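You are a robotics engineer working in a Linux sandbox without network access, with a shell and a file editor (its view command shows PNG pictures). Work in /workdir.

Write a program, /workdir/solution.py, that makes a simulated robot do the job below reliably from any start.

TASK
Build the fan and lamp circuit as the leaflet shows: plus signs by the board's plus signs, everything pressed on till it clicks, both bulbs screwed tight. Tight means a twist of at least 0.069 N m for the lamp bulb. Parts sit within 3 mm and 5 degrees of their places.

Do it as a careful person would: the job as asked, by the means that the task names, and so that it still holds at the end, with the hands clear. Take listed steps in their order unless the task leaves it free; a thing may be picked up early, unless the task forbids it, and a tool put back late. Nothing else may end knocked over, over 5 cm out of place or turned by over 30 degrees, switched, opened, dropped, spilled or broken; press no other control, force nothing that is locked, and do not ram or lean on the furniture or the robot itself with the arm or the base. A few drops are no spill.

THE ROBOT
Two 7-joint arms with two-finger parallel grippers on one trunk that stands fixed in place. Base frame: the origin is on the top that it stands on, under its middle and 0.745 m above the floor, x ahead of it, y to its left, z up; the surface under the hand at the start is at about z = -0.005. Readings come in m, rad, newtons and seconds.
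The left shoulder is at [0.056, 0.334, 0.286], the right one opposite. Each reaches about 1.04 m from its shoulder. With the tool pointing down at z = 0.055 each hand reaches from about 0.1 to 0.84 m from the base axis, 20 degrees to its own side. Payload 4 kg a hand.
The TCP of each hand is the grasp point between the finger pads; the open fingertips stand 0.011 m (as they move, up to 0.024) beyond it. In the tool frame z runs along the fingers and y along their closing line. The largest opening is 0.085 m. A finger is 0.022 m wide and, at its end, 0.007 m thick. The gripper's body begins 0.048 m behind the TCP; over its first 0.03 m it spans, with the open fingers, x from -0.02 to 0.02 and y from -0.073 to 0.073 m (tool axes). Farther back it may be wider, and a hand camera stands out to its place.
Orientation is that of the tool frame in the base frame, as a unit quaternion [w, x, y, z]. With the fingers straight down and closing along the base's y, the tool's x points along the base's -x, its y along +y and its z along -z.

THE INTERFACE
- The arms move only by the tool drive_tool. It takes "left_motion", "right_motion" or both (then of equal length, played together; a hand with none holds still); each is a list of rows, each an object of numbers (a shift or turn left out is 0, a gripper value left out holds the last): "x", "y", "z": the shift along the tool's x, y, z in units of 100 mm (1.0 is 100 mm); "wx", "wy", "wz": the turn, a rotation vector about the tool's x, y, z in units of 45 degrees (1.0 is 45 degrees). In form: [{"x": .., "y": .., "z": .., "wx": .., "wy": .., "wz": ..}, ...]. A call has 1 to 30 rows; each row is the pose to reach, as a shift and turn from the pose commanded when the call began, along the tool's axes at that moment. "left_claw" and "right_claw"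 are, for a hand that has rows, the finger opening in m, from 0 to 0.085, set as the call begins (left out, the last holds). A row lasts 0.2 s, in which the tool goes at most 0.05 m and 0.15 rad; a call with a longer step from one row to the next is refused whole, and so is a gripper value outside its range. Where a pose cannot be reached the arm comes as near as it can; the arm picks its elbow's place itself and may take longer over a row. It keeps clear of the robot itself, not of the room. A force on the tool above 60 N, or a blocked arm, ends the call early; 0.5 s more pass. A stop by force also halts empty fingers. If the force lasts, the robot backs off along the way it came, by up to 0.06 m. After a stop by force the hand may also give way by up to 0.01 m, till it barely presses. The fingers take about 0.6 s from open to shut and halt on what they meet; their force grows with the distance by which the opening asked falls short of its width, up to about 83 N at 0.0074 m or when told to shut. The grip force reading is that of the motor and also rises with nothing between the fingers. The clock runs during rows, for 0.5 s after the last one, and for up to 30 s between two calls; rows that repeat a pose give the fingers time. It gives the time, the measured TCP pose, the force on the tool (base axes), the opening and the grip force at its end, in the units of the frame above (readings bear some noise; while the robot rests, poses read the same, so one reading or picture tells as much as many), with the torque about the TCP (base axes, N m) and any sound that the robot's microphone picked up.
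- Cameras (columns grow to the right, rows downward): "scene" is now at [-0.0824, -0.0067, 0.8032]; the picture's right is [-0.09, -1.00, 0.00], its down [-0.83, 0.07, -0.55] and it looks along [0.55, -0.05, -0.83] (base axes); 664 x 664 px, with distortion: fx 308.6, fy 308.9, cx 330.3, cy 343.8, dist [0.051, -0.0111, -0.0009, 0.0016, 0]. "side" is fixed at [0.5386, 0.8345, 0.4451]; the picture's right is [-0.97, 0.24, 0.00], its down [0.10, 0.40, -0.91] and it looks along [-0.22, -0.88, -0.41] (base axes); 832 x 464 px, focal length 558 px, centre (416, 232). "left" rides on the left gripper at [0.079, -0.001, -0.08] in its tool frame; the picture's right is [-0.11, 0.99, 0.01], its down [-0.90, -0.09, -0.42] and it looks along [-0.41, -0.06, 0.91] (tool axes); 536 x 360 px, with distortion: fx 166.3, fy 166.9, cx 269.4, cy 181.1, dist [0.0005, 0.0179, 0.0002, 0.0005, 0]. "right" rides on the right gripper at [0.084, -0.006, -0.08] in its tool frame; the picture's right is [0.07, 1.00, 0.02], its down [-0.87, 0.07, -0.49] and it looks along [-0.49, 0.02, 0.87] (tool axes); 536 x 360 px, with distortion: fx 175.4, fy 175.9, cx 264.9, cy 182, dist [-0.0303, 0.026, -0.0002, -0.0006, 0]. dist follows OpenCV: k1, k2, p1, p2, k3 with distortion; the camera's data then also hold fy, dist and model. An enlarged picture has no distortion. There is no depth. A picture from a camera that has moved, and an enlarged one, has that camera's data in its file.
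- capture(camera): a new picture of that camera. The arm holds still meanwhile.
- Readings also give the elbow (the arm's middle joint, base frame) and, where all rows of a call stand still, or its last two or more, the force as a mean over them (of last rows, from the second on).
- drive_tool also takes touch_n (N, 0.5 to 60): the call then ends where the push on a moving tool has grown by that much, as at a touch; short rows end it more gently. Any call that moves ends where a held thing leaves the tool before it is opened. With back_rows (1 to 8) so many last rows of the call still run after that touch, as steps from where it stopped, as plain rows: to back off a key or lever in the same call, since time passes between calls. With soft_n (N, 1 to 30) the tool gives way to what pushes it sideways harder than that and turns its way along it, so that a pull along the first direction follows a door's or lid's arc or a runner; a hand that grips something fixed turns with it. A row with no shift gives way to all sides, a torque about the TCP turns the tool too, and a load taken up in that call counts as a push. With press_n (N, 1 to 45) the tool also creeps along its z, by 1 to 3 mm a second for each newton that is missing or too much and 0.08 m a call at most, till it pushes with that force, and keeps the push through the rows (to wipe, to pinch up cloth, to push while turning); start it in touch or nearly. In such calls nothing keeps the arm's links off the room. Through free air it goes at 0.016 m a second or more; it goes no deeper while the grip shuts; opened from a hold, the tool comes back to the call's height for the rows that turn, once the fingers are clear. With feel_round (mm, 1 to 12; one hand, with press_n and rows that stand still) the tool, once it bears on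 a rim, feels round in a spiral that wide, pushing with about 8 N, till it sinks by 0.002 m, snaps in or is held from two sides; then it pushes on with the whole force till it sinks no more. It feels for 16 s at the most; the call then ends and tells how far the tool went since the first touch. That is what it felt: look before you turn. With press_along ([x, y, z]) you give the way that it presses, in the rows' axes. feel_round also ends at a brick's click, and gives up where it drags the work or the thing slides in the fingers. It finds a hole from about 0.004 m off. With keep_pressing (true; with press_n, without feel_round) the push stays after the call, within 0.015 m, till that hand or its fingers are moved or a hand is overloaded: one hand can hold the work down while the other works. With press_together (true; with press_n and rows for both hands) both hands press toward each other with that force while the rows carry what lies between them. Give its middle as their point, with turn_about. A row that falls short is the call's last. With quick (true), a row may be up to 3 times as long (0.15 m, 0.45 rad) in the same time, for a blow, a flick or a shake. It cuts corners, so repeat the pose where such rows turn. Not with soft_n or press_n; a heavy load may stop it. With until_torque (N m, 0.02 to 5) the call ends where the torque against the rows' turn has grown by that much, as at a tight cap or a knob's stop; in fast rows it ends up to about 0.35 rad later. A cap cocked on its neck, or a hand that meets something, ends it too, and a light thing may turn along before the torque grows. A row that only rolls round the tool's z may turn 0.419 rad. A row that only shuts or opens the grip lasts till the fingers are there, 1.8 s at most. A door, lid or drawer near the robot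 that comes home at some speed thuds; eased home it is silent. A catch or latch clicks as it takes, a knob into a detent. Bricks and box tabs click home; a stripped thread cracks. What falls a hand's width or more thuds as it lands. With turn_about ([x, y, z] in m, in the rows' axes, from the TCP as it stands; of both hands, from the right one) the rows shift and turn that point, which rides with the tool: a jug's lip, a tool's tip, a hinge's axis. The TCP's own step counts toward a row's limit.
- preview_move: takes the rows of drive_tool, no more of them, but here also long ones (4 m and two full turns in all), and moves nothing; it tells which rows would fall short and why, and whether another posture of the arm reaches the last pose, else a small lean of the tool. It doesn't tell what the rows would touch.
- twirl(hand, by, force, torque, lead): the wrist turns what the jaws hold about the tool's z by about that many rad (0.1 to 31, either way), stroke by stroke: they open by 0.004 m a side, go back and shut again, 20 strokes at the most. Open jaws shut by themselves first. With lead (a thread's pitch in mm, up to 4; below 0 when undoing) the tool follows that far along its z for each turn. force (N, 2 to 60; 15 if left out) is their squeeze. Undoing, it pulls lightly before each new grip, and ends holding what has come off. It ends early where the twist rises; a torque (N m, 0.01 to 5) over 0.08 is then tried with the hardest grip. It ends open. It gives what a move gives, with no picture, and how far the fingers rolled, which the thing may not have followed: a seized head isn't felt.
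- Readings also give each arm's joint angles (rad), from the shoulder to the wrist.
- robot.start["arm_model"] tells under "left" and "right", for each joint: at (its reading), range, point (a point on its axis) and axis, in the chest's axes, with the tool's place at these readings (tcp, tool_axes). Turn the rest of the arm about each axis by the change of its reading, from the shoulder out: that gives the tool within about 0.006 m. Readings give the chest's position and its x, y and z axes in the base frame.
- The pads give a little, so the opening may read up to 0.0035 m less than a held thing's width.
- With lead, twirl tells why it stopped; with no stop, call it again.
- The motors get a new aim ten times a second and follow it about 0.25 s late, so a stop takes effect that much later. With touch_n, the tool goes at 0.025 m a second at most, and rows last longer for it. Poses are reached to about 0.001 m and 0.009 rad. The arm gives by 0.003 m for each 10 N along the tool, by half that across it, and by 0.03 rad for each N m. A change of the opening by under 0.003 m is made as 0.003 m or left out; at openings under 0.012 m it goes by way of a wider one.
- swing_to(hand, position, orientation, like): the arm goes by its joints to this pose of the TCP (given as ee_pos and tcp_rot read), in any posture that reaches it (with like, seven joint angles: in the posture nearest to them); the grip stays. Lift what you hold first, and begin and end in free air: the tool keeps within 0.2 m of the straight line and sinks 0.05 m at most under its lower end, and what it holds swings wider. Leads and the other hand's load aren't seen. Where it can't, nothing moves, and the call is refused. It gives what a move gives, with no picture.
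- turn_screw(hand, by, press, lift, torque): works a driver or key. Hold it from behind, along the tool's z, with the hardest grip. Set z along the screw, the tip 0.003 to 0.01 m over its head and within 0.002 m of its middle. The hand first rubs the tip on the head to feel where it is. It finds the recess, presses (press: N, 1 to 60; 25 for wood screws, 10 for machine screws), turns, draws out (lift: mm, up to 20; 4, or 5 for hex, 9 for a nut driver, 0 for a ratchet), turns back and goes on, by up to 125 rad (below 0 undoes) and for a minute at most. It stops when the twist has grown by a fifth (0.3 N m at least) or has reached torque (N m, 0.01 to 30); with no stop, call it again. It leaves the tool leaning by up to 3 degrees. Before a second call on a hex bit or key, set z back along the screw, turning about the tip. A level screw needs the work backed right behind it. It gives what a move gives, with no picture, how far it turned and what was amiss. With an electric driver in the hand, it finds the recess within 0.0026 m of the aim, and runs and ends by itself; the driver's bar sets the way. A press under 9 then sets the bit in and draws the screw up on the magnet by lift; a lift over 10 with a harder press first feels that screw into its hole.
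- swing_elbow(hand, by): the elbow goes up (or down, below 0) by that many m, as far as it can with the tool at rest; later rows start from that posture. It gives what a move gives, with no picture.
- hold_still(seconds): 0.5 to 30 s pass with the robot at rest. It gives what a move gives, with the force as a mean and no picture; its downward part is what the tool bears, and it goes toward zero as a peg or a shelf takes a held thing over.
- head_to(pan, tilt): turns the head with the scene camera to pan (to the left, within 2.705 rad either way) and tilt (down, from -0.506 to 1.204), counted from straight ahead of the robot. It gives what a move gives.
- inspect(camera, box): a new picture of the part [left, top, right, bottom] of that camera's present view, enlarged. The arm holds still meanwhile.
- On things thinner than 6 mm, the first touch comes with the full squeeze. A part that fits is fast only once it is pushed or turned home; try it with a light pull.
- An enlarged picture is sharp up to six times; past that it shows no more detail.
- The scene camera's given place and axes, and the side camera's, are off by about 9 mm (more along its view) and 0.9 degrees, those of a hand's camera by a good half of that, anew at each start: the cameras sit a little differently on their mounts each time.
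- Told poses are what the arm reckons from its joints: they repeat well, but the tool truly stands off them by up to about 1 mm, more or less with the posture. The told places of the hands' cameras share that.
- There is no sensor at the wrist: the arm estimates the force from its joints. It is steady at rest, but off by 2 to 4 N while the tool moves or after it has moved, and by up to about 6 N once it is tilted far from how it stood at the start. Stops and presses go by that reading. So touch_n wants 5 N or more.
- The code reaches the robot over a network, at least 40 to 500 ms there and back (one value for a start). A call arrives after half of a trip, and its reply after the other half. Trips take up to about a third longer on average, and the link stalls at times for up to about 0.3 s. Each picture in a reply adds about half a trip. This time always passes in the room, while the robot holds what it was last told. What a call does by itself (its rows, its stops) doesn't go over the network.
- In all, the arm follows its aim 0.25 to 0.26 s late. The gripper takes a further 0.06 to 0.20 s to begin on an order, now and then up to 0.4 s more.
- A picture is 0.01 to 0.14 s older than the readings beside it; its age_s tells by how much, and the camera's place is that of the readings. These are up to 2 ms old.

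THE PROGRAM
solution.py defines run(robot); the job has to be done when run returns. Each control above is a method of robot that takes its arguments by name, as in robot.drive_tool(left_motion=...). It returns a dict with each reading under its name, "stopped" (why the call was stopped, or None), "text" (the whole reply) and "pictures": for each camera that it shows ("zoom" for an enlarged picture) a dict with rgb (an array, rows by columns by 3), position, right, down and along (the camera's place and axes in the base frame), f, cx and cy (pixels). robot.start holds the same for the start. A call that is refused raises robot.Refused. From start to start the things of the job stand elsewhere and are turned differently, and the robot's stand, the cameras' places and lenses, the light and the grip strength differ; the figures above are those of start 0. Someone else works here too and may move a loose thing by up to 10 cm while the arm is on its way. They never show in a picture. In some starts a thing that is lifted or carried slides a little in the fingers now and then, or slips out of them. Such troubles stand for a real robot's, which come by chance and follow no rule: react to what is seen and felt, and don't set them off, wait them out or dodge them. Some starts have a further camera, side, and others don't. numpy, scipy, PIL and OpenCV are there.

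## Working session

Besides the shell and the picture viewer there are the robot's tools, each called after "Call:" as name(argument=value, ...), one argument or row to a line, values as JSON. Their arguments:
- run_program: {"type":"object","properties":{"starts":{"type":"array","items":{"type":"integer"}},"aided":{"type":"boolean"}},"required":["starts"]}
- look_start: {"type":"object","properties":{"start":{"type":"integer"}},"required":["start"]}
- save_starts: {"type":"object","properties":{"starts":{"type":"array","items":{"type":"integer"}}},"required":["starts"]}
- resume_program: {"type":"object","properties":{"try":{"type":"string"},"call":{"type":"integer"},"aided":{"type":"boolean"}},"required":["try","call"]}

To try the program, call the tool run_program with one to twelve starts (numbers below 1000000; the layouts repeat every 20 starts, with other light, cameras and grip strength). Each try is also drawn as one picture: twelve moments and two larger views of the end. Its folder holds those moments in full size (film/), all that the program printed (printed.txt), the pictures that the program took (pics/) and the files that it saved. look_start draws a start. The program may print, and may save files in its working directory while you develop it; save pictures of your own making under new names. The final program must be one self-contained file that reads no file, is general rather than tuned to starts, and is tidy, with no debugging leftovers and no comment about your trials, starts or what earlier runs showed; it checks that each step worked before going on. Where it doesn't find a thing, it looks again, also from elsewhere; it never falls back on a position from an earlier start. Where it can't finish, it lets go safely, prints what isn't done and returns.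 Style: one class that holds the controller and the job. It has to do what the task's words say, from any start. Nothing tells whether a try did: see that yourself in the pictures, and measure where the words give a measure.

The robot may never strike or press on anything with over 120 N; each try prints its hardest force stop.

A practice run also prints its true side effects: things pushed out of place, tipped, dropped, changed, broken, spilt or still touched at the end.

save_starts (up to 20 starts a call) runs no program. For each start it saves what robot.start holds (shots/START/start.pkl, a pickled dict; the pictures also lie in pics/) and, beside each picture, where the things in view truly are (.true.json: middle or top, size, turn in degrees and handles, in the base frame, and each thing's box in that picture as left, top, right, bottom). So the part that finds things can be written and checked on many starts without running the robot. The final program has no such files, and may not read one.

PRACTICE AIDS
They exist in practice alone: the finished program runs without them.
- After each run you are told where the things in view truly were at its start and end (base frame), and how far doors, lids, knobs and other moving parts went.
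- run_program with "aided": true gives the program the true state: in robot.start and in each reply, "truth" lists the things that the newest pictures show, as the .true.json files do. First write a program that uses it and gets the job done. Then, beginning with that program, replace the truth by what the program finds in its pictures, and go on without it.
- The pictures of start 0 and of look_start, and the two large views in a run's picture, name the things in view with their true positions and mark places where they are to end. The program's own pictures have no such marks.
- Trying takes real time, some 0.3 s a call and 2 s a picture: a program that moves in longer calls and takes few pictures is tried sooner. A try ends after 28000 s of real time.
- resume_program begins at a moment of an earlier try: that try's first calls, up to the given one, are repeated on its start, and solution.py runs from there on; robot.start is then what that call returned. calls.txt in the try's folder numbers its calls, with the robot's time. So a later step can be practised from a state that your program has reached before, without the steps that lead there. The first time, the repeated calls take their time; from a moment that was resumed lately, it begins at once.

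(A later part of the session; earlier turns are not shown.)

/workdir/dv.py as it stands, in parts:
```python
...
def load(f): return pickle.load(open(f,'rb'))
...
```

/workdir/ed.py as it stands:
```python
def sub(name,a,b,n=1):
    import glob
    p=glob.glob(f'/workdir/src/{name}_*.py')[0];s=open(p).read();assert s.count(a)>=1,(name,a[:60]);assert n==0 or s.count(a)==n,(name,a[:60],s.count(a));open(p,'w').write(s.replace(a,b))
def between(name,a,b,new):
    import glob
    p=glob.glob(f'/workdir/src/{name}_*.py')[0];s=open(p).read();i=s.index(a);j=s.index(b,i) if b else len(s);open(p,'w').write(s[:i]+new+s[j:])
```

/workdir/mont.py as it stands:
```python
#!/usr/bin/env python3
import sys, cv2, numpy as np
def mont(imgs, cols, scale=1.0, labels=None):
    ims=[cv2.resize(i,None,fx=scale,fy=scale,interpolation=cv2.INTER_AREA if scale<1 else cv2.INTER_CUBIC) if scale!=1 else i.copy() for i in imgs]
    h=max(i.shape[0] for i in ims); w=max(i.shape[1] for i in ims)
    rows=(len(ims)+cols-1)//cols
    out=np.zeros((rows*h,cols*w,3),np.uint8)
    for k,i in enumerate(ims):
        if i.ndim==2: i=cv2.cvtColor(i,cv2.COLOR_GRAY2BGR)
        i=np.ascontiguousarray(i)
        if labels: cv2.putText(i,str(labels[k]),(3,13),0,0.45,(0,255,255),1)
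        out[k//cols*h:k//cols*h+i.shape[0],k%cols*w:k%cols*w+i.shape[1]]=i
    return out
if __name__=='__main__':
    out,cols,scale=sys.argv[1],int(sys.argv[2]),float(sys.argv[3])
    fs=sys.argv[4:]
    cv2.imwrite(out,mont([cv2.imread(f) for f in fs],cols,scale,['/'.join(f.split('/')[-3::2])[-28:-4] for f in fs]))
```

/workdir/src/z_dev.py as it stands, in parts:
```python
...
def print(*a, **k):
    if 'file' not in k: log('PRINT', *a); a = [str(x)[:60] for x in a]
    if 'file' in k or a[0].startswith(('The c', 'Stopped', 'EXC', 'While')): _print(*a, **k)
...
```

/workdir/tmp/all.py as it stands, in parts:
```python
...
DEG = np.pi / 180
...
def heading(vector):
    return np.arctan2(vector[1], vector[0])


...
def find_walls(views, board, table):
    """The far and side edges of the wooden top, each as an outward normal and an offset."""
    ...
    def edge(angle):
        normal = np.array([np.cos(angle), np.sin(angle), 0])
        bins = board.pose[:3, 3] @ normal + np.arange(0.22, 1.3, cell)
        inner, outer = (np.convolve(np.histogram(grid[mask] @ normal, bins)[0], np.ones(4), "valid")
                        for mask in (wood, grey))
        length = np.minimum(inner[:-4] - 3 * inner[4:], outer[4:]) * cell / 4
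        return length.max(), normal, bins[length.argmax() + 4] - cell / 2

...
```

View /workdir/tmp/a.png

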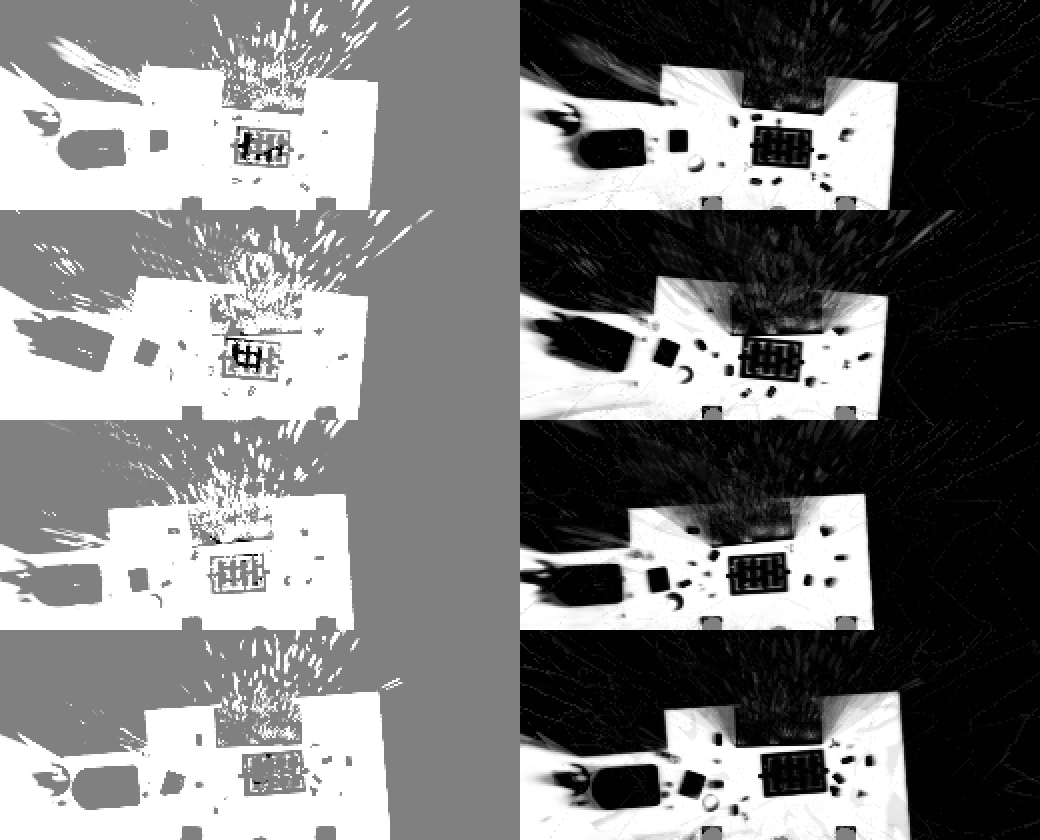

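View /workdir/tmp/b.png

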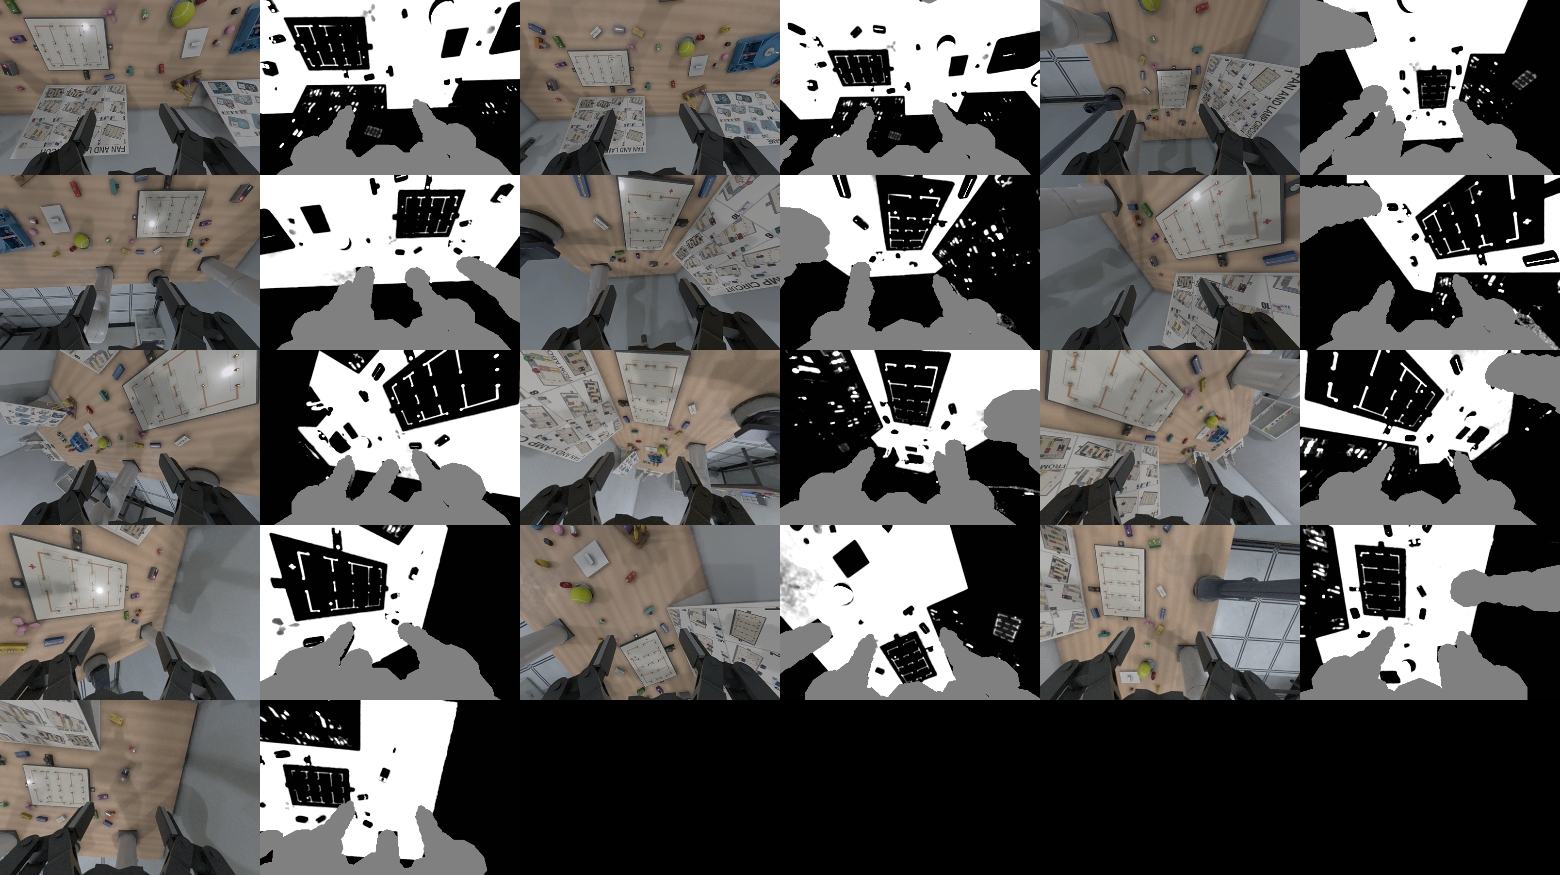

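```bash
cd /workdir && export OMP_NUM_THREADS=1 && python - <<'E'
from ed import *
sub('c','return length.max(), normal, bins','return max(length.max(), 0), normal, bins')
E
cat > t32.py <<'E'
from lib import *
for f in sorted(glob.glob('tmp/ov*.pkl')):
    O,walls,table,board,leaf=pickle.load(open(f,'rb'))
    print(f[-7:-4],*[[(round(heading(a)/DEG),round(float(o),3)) for a,o in find_walls(O[:n],board,table)] for n in (8,20,21,len(O))], (inv(board.pose)@leaf.pose)[:2,3].round(3), round(heading((inv(board.pose)@leaf.pose)[:,0])/DEG), round(leaf.width/board.scale))
E
python t32.py; grep -v " picture " runs/022_start133/log.txt | grep -n -B8 -A8 "blocked" | cut -c1-330; grep -v " picture " runs/022_start138/log.txt | grep -n -B22 -A8 "isn't in its" | cut -c1-330; grep -v " picture " runs/022_start134/log.txt | grep -n -B28 -A28 "doesn't click" | cut -c1-400
```

```text
121 [(-92, 0.682), (-2, 0.709)] [(-92, 0.682), (-2, 0.709)] [(-92, 0.682), (-2, 0.709)] [(-92, 0.682), (-2, 0.709)] [0.002 0.165] 0 431
122 [(-87, 0.603), (3, 0.717)] [(-87, 0.603), (3, 0.717)] [(-87, 0.603), (3, 0.717)] [(-87, 0.603), (3, 0.717)] [0.051 0.181] 1 373
123 [(-96, 0.438), (-6, 0.737)] [(-96, 0.438), (-6, 0.737), (84, 1.352)] [(-96, 0.438), (-6, 0.737), (84, 1.352)] [(-96, 0.438), (-6, 0.737), (84, 1.352)] [0.041 0.14 ] 1 461
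124 [(-84, 0.7), (6, 0.7)] [(-84, 0.7), (6, 0.7)] [(-84, 0.7), (6, 0.7)] [(-84, 0.7), (6, 0.7)] [-0.012  0.179] 2 397
125 [(-91, 0.711), (-1, 0.736)] [(-91, 0.711), (-1, 0.736)] [(-91, 0.711), (-1, 0.736)] [(-91, 0.711), (-1, 0.736)] [0.087 0.185] -1 397
126 [(-96, 0.509), (-6, 0.662)] [(-95, 0.515), (-5, 0.663)] [(-96, 0.509), (-6, 0.662)] [(-96, 0.509), (-6, 0.662)] [-0.01   0.139] -1 413
127 [(-88, 0.544), (2, 0.736)] [(-88, 0.544), (2, 0.736)] [(-88, 0.544), (2, 0.736)] [(-88, 0.544), (2, 0.736)] [0.    0.163] 0 485
128 [(-96, 0.516), (-6, 0.745)] [(-96, 0.516), (-6, 0.745)] [(-96, 0.516), (-6, 0.745)] [(-96, 0.516), (-6, 0.745)] [0.032 0.15 ] -3 385
129 [(-84, 0.653), (6, 0.721)] [(-84, 0.653), (6, 0.721)] [(-84, 0.653), (6, 0.721)] [(-84, 0.653), (6, 0.721)] [-0.024  0.107] -3 475
130 [(-85, 0.66), (5, 0.735)] [(-85, 0.66), (5, 0.735)] [(-85, 0.66), (5, 0.735)] [(-85, 0.66), (5, 0.735)] [-0.061  0.142] -3 423
131 [(-93, 0.893), (-3, 0.718)] [(-94, 0.887), (-4, 0.714)] [(-94, 0.887), (-4, 0.714)] [(-94, 0.887), (-4, 0.714)] [-0.015  0.148] 2 402
132 [(-89, 0.626), (1, 0.734)] [(-89, 0.626), (1, 0.734)] [(-89, 0.626), (1, 0.734)] [(-89, 0.626), (1, 0.734)] [0.    0.167] 0 422
133 [(-88, 0.605), (2, 0.716)] [(-88, 0.605), (2, 0.716)] [(-88, 0.605), (2, 0.716)] [(-88, 0.605), (2, 0.716)] [-0.004  0.138] -8 441
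134 [(-83, 0.65), (7, 0.74)] [(-83, 0.65), (7, 0.74)] [(-83, 0.65), (7, 0.74)] [(-83, 0.65), (7, 0.74)] [-0.021  0.148] 0 465
135 [(-86, 0.474), (4, 0.697)] [(-86, 0.474), (4, 0.697)] [(-86, 0.474), (4, 0.697)] [(-86, 0.474), (4, 0.697)] [-0.014  0.154] 2 441
136 [(-92, 0.543), (-2, 0.726)] [(-92, 0.543), (-2, 0.726)] [(-92, 0.543), (-2, 0.726)] [(-92, 0.543), (-2, 0.726)] [-0.026  0.176] 4 397
137 [(-92, 0.917), (-2, 0.647)] [(-91, 0.922), (-1, 0.661)] [(-91, 0.922), (-1, 0.661)] [(-91, 0.922), (-1, 0.661)] [-0.014  0.163] 2 445
138 [(-95, 0.485), (-5, 0.707)] [(-93, 0.497), (-3, 0.719), (87, 1.303)] [(-94, 0.491), (-4, 0.718), (86, 1.309)] [(-94, 0.491), (-4, 0.718), (86, 1.309)] [0.018 0.124] 6 470
139 [(-94, 0.545), (-4, 0.723)] [(-97, 0.527), (-7, 0.742)] [(-97, 0.527), (-7, 0.742)] [(-97, 0.527), (-7, 0.752)] [-0.014  0.179] -1 441
140 [(-89, 0.59), (1, 0.695)] [(-89, 0.59), (1, 0.695)] [(-89, 0.59), (1, 0.695)] [(-89, 0.59), (1, 0.695)] [0.    0.166] 0 471
213-  #300 t=553.0 drive L d=[-0.1,0.3,-112.0] n=6 p=[0.1798,-0.1407,0.1348] F=[0.5,-0.5,-0.7] w=0.0215 g=87.5
214-  #301 t=555.5 swing L dq=0.026 p=[0.3861,-0.1539,0.1461] F=[1.1,-1.3,-0.1] w=0.0215 g=88.0
215- held TRUE [-0.1  0.1  0.3] tilt 0/0
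216-  #302 t=556.6 drive L d=[0.1,0.0,81.0] n=3 p=[0.3853,-0.1545,0.0654] F=[-0.1,-0.8,0.0] w=0.0215 g=88.0
217-  #303 t=557.6 drive L d=[-0.0,-0.0,17.0] n=2 p=[0.3852,-0.1542,0.0484] F=[-1.1,-1.9,-0.7] w=0.0215 g=87.2
218-  #304 t=575.6 drive L press_n=38 feel_round=4 d=[0.0,0.0,0.0] n=5 p=[0.3848,-0.1553,0.0378] F=[2.8,-4.1,4.9] w=0.0215 g=87.1 | the left tool went since the first touch: [0.0001, -0.0002, -0.0001]
219- SEAT [-0.2 -1.1  1.2] set()
220-  #305 t=577.9 drive L press_n=45 d=[0.0,0.0,0.0] n=9 p=[0.3847,-0.1553,0.0375] F=[-6.4,11.5,46.2] w=0.0215 g=88.0
221:  #306 t=580.0 drive L d=[1.0,0.6,-97.2] n=5 p=[0.3873,-0.1588,0.0448] F=[1.9,-4.4,9.8] w=0.0215 g=87.9 STOP stopped in row 5 (left hand): the arm was blocked
222:PRINT buzzer: stopped in row 5 (left hand): the arm was blocked; the commanded pose is now the measured one; trying again
223-  #307 t=581.6 drive L d=[-0.7,0.5,-89.9] n=5 p=[0.3862,-0.1561,0.1279] F=[-0.5,-1.1,-1.0] w=0.0215 g=87.9
224-  #308 t=584.0 swing L dq=0.007 p=[0.1802,-0.1401,0.1331] F=[0.7,0.0,0.0] w=0.0215 g=88.1
225- held TRUE [-0.2  0.1  0.3] tilt 0/0
226-  #309 t=585.4 drive L d=[0.1,0.0,94.8] n=4 p=[0.1804,-0.1395,0.0372] F=[0.4,-0.8,-0.7] w=0.0215 g=88.2
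227-  #310 t=587.2 drive L touch_n=7 d=[0.0,0.0,16.0] n=6 p=[0.1802,-0.1392,0.0223] F=[-1.1,-0.2,1.3] w=0.0215 g=87.9
228-  #311 t=588.3 drive L claw=0.0372 d=[0.0,0.0,0.0] n=1 p=[0.1803,-0.1393,0.0214] F=[-1.4,-0.7,0.5] w=0.0372 g=0.1
229-  #312 t=590.1 drive L d=[-0.2,0.1,-113.3] n=6 p=[0.1805,-0.1389,0.1352] F=[1.2,-1.6,-0.2] w=0.0372 g=0.0
230-PLAN buzzer left lean 0 play 16 at [ 0.18 -0.14] -> left lean 0 play 16 at [ 0.385 -0.154] w 21.2 True
284-  #367 t=729.6 drive R claw=0.0625 d=[0.0,0.0,0.0] n=1 p=[0.1711,0.1001,0.0249] F=[-1.5,-0.5,-2.0] w=0.0627 g=0.1
285-  #368 t=731.5 drive R d=[-56.8,-0.2,-97.8] n=6 p=[0.1708,0.1,0.1386] F=[-2.9,0.6,-2.9] w=0.0627 g=0.0
286-PLAN red lamp right lean 0 play 16 at [0.16 0.1 ] -> right lean 0 play 16 at [0.379 0.081] w 21.2 True
287-  #369 t=734.9 swing R dq=0.01 p=[0.1597,0.1,0.1356] F=[0.2,0.6,-1.4] w=0.0627 g=0.1
288- review False
289- measure off 0.4 col 0.94 out 0.71 shown 1.00
290-  #372 t=737.6 drive R claw=0.0372 d=[0.0,-0.4,80.7] n=3 p=[0.1596,0.1004,0.0544] F=[-0.7,1.7,-0.2] w=0.0367 g=0.0
291- measure off 0.3 col 0.96 out 0.70 shown 1.00
292-  #374 t=740.6 drive R touch_n=10 d=[0.2,0.2,29.3] n=1 p=[0.1597,0.0998,0.026] F=[0.2,0.3,1.1] w=0.0367 g=0.0
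293-  #375 t=741.8 drive R claw=0.0 d=[0.0,0.0,0.0] n=1 p=[0.1596,0.0998,0.0261] F=[0.0,0.5,1.5] w=0.0216 g=43.0
294-  #376 t=743.7 drive R d=[0.2,-0.2,-111.9] n=6 p=[0.1603,0.0998,0.1373] F=[-0.5,1.1,-0.3] w=0.0216 g=42.8
295-  #377 t=746.3 swing R dq=0.011 p=[0.2697,0.091,0.1934] F=[-2.1,0.2,-1.2] w=0.0216 g=42.7
296-  #378 t=748.9 swing R dq=0.007 p=[0.3789,0.0816,0.1497] F=[-1.9,1.0,-0.1] w=0.0216 g=42.9
297- held TRUE [-0.2  0.6 -0.3] tilt 0/0
298-  #379 t=750.2 drive R d=[-0.4,-0.0,80.9] n=3 p=[0.3783,0.0813,0.0688] F=[0.6,0.7,0.5] w=0.0216 g=42.7
299-  #380 t=751.3 drive R d=[0.0,0.0,17.0] n=2 p=[0.3785,0.0818,0.0515] F=[-1.3,-0.3,0.6] w=0.0216 g=43.0
300-  #381 t=769.4 drive R press_n=38 feel_round=4 d=[0.0,0.0,0.0] n=5 p=[0.3779,0.0813,0.0412] F=[-6.0,15.8,4.6] w=0.0216 g=42.7 | the right tool went since the first touch: [-0.0001, -0.0006, 0.0]
301- SEAT [-0.2 -0.2  1.2] set()
302-  #382 t=771.9 drive R press_n=45 d=[0.0,0.0,0.0] n=9 p=[0.378,0.0813,0.04] F=[-14.3,4.9,43.7] w=0.0216 g=42.9 | heard: snap
303-  #383 t=773.6 drive R claw=0.0372 d=[0.0,0.0,0.0] n=1 p=[0.378,0.0813,0.04] F=[-1.0,1.2,-0.5] w=0.0376 g=0.0
304-  #384 t=775.2 drive R d=[0.1,-2.0,-98.0] n=5 p=[0.3811,0.0715,0.1121] F=[-2.0,0.8,-0.4] w=0.0376 g=0.0 | heard: pop
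305- SITS col -0.41 out 0.19 shown 1.00 [-4.   1.4  0. ] 0.0
306:PRINT red lamp: it isn't in its place; trying again
307-  #386 t=776.7 drive R d=[0.0,0.1,-25.9] n=2 p=[0.3817,0.0716,0.1382] F=[-1.9,0.6,-0.6] w=0.0376 g=0.6
308-  #387 t=779.1 swing R dq=0.019 p=[0.3176,0.0917,0.1977] F=[-0.8,0.3,-0.6] w=0.0376 g=0.3
309-  #393 t=790.4 swing R dq=0.006 p=[0.4059,0.0904,0.2067] F=[-0.9,1.2,-0.7] w=0.0376 g=0.2
310-  #399 t=800.0 swing R dq=0.026 p=[0.4005,0.0506,0.2059] F=[-2.1,1.0,-1.3] w=0.0376 g=0.2
311-  #405 t=810.0 swing R dq=0.024 p=[0.3375,0.1121,0.2057] F=[0.2,0.5,0.3] w=0.0376 g=0.4
312- FOUND []
313-  #408 t=834.5 swing R dq=0.091 p=[0.2718,-0.118,0.3703] F=[-1.2,1.1,-0.6] w=0.0376 g=0.1
314-  #409 t=838.9 swing L dq=0.054 p=[0.4823,0.2998,0.2673] F=[0.1,1.6,-2.2] w=0.0627 g=0.1
33-  #146 t=250.8 swing R dq=0.005 p=[0.5149,-0.2971,0.2744] F=[0.7,-0.8,-0.2] w=0.0852 g=0.1
34-survey [] cpu 50
35-  #154 t=256.1 hold_ R seconds=0.5 p=[0.5145,-0.297,0.2746] F=[0.9,-0.8,-0.3] w=0.0852 g=0.0
36-SAVED 154 cpu 50
37-PLAN bridge right lean 0 play 16 at [0.199 0.003] -> right lean 0 play 16 at [ 0.452 -0.024] w 20.1 True
38-  #155 t=260.7 swing L dq=0.012 p=[0.3604,0.3305,0.3701] F=[-2.4,-0.9,1.3] w=0.0852 g=0.0
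39-  #156 t=264.1 swing R dq=0.023 p=[0.1984,0.0035,0.1353] F=[1.6,1.1,-1.2] w=0.0852 g=0.1
40- review False
41- measure off 0.7 col 0.89 out 0.76 shown 1.00
42-  #159 t=267.2 drive R claw=0.0361 d=[-0.2,0.6,89.5] n=3 p=[0.198,0.0031,0.0458] F=[1.8,-0.3,1.0] w=0.036 g=0.0
43- measure off 0.5 col 0.81 out 0.68 shown 1.00
44-  #161 t=269.7 drive R touch_n=10 d=[0.4,-0.2,20.5] n=1 p=[0.1985,0.0032,0.0251] F=[1.1,-0.3,1.9] w=0.0364 g=0.1
45-  #162 t=271.1 drive R claw=0.0 d=[0.0,0.0,0.0] n=1 p=[0.1984,0.0031,0.0253] F=[0.9,-0.5,2.2] w=0.0204 g=90.9
46-  #163 t=273.1 drive R d=[0.2,-0.1,-111.9] n=6 p=[0.1989,0.0031,0.1375] F=[0.2,-0.4,-0.4] w=0.0204 g=91.0
47-  #164 t=275.2 swing R dq=0.017 p=[0.4523,-0.0251,0.1481] F=[1.1,1.5,0.8] w=0.0204 g=90.9
48- held TRUE [-0.2  0.2  1.7] tilt 0/0
49-  #165 t=276.6 drive R d=[-0.1,-0.0,81.4] n=3 p=[0.4525,-0.0246,0.0663] F=[1.1,0.2,1.0] w=0.0204 g=90.6
50-  #166 t=277.7 drive R d=[0.0,0.0,17.0] n=2 p=[0.4522,-0.0246,0.0496] F=[0.7,-0.7,1.9] w=0.0204 g=91.0
51-  #167 t=295.1 drive R press_n=38 feel_round=4 d=[0.0,0.0,0.0] n=5 p=[0.4534,-0.0244,0.0452] F=[-5.8,4.7,9.0] w=0.0204 g=90.3 | the right tool went since the first touch: [0.0003, -0.0001, -0.0005]
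52- SEAT [ 1.3 -0.1  6.8] set()
53-  #168 t=296.8 drive R d=[-0.3,0.5,-92.0] n=5 p=[0.4561,-0.0295,0.1327] F=[0.8,-0.5,-0.5] w=0.0204 g=90.7
54-  #169 t=297.8 swing R dq=0.019 p=[0.4514,-0.0244,0.148] F=[1.8,-0.5,-1.5] w=0.0204 g=90.7
55- held TRUE [-0.7  0.4  1.6] tilt 0/0
56-  #170 t=299.2 drive R d=[-0.1,-0.0,81.4] n=3 p=[0.4518,-0.0244,0.0664] F=[1.0,-0.1,0.5] w=0.0204 g=91.1
57-  #171 t=300.2 drive R d=[0.0,0.0,17.0] n=2 p=[0.4518,-0.0244,0.0495] F=[0.2,0.5,-0.3] w=0.0204 g=90.6
58-  #172 t=317.7 drive R press_n=45 feel_round=6 d=[0.0,0.0,0.0] n=5 p=[0.4538,-0.0245,0.0448] F=[-15.0,-0.1,9.5] w=0.0204 g=90.8 | the right tool went since the first touch: [0.0011, -0.0001, -0.0009]
59- SEAT [ 1.7 -0.2  6.4] set()
60-  #173 t=319.3 drive R d=[-0.4,2.1,-92.4] n=5 p=[0.4612,-0.027,0.1344] F=[0.9,0.8,-1.9] w=0.0204 g=90.6
61:PRINT bridge: it doesn't click; trying again
62-  #174 t=321.4 swing R dq=0.007 p=[0.1987,0.0031,0.1355] F=[2.2,0.0,-0.1] w=0.0204 g=90.6
63- held TRUE [-0.7 -0.7  2.1] tilt 0/0
64-  #175 t=322.9 drive R d=[-0.1,-0.0,94.7] n=4 p=[0.1982,0.0031,0.0402] F=[1.1,0.0,2.0] w=0.0204 g=90.6
65-  #176 t=324.8 drive R touch_n=7 d=[0.0,0.0,16.0] n=6 p=[0.1988,0.0038,0.0254] F=[2.7,0.2,4.0] w=0.0204 g=90.3
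66-  #177 t=325.8 drive R claw=0.0361 d=[0.0,0.0,0.0] n=1 p=[0.1988,0.0037,0.024] F=[-0.1,-0.6,-0.1] w=0.036 g=0.5
67-  #178 t=327.8 drive R d=[0.2,0.4,-113.2] n=6 p=[0.1986,0.0027,0.1376] F=[1.1,-2.1,-0.6] w=0.036 g=0.1
68-PLAN bridge right lean 0 play 16 at [0.199 0.003] -> right lean 0 play 16 at [ 0.452 -0.024] w 20.1 True
69-  #179 t=328.8 swing R dq=0.019 p=[0.1989,0.0035,0.1349] F=[2.0,-0.3,0.8] w=0.036 g=0.1
70- review False
71- measure off 1.0 col 0.87 out 0.77 shown 1.00
72-  #182 t=331.5 drive R claw=0.0361 d=[-0.2,0.9,89.5] n=3 p=[0.1976,0.003,0.0455] F=[0.6,-1.2,1.7] w=0.036 g=0.0
73- measure off 0.5 col 0.81 out 0.67 shown 1.00
74-  #184 t=334.1 drive R touch_n=10 d=[0.1,-0.2,20.5] n=1 p=[0.1979,0.0031,0.0252] F=[0.0,-2.7,0.4] w=0.036 g=0.1
75-  #185 t=335.3 drive R claw=0.0 d=[0.0,0.0,0.0] n=1 p=[0.198,0.0033,0.0254] F=[0.3,-3.0,0.5] w=0.0204 g=90.8
76-  #186 t=337.2 drive R d=[0.3,0.1,-111.8] n=6 p=[0.1981,0.0026,0.1371] F=[-0.1,0.5,-0.3] w=0.0204 g=91.0
77-  #187 t=342.2 swing R dq=0.012 p=[0.2364,0.119,0.1493] F=[0.9,-2.4,-0.4] w=0.0204 g=90.9
78-  #188 t=347.7 swing R dq=0.051 p=[0.4523,-0.0242,0.148] F=[0.1,0.2,-0.9] w=0.0204 g=90.8
79- held TRUE [-1.  -0.4  1.5] tilt 0/0
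80-  #189 t=349.1 drive R d=[-0.3,0.0,81.3] n=3 p=[0.4516,-0.0249,0.0663] F=[0.1,-0.9,1.6] w=0.0204 g=90.9
81-  #190 t=350.2 drive R d=[0.0,0.0,17.0] n=2 p=[0.4521,-0.0247,0.0498] F=[2.3,-0.3,1.2] w=0.0204 g=90.8
82-  #191 t=354.4 drive R press_n=38 feel_round=4 d=[0.0,0.0,0.0] n=5 p=[0.453,-0.0238,0.0382] F=[1.4,0.3,2.0] w=0.0204 g=91.2 STOP stopped in row 5 (right hand): it sank and bears again, or is held from two sides | the right tool went since the first touch: [0.0005, 0.0002, -0.0079] / heard: snap
83- SEAT [ 0.9  0.9 -0.3] {'heard', 'snap'}
84-  #192 t=355.5 drive R claw=0.0361 d=[0.0,0.0,0.0] n=1 p=[0.4529,-0.0238,0.0381] F=[1.5,0.0,1.6] w=0.036 g=0.2
85-  #193 t=357.1 drive R d=[-0.1,-0.4,-99.1] n=5 p=[0.4525,-0.0237,0.1378] F=[1.0,0.4,-1.8] w=0.036 g=0.1
86- SITS col 0.90 out 0.76 shown 1.00 [1.4 1.2 0. ] 0.0
87-  #195 t=358.6 hold_ R seconds=0.5 p=[0.4525,-0.0235,0.1369] F=[1.0,0.4,-1.8] w=0.036 g=0.0
88-SAVED 195 cpu 54
89-PLAN bridge left lean -10 play 16 at [ 0.184 -0.233] -> left lean -10 play 16 at [ 0.465 -0.125] w 20.1 True
```

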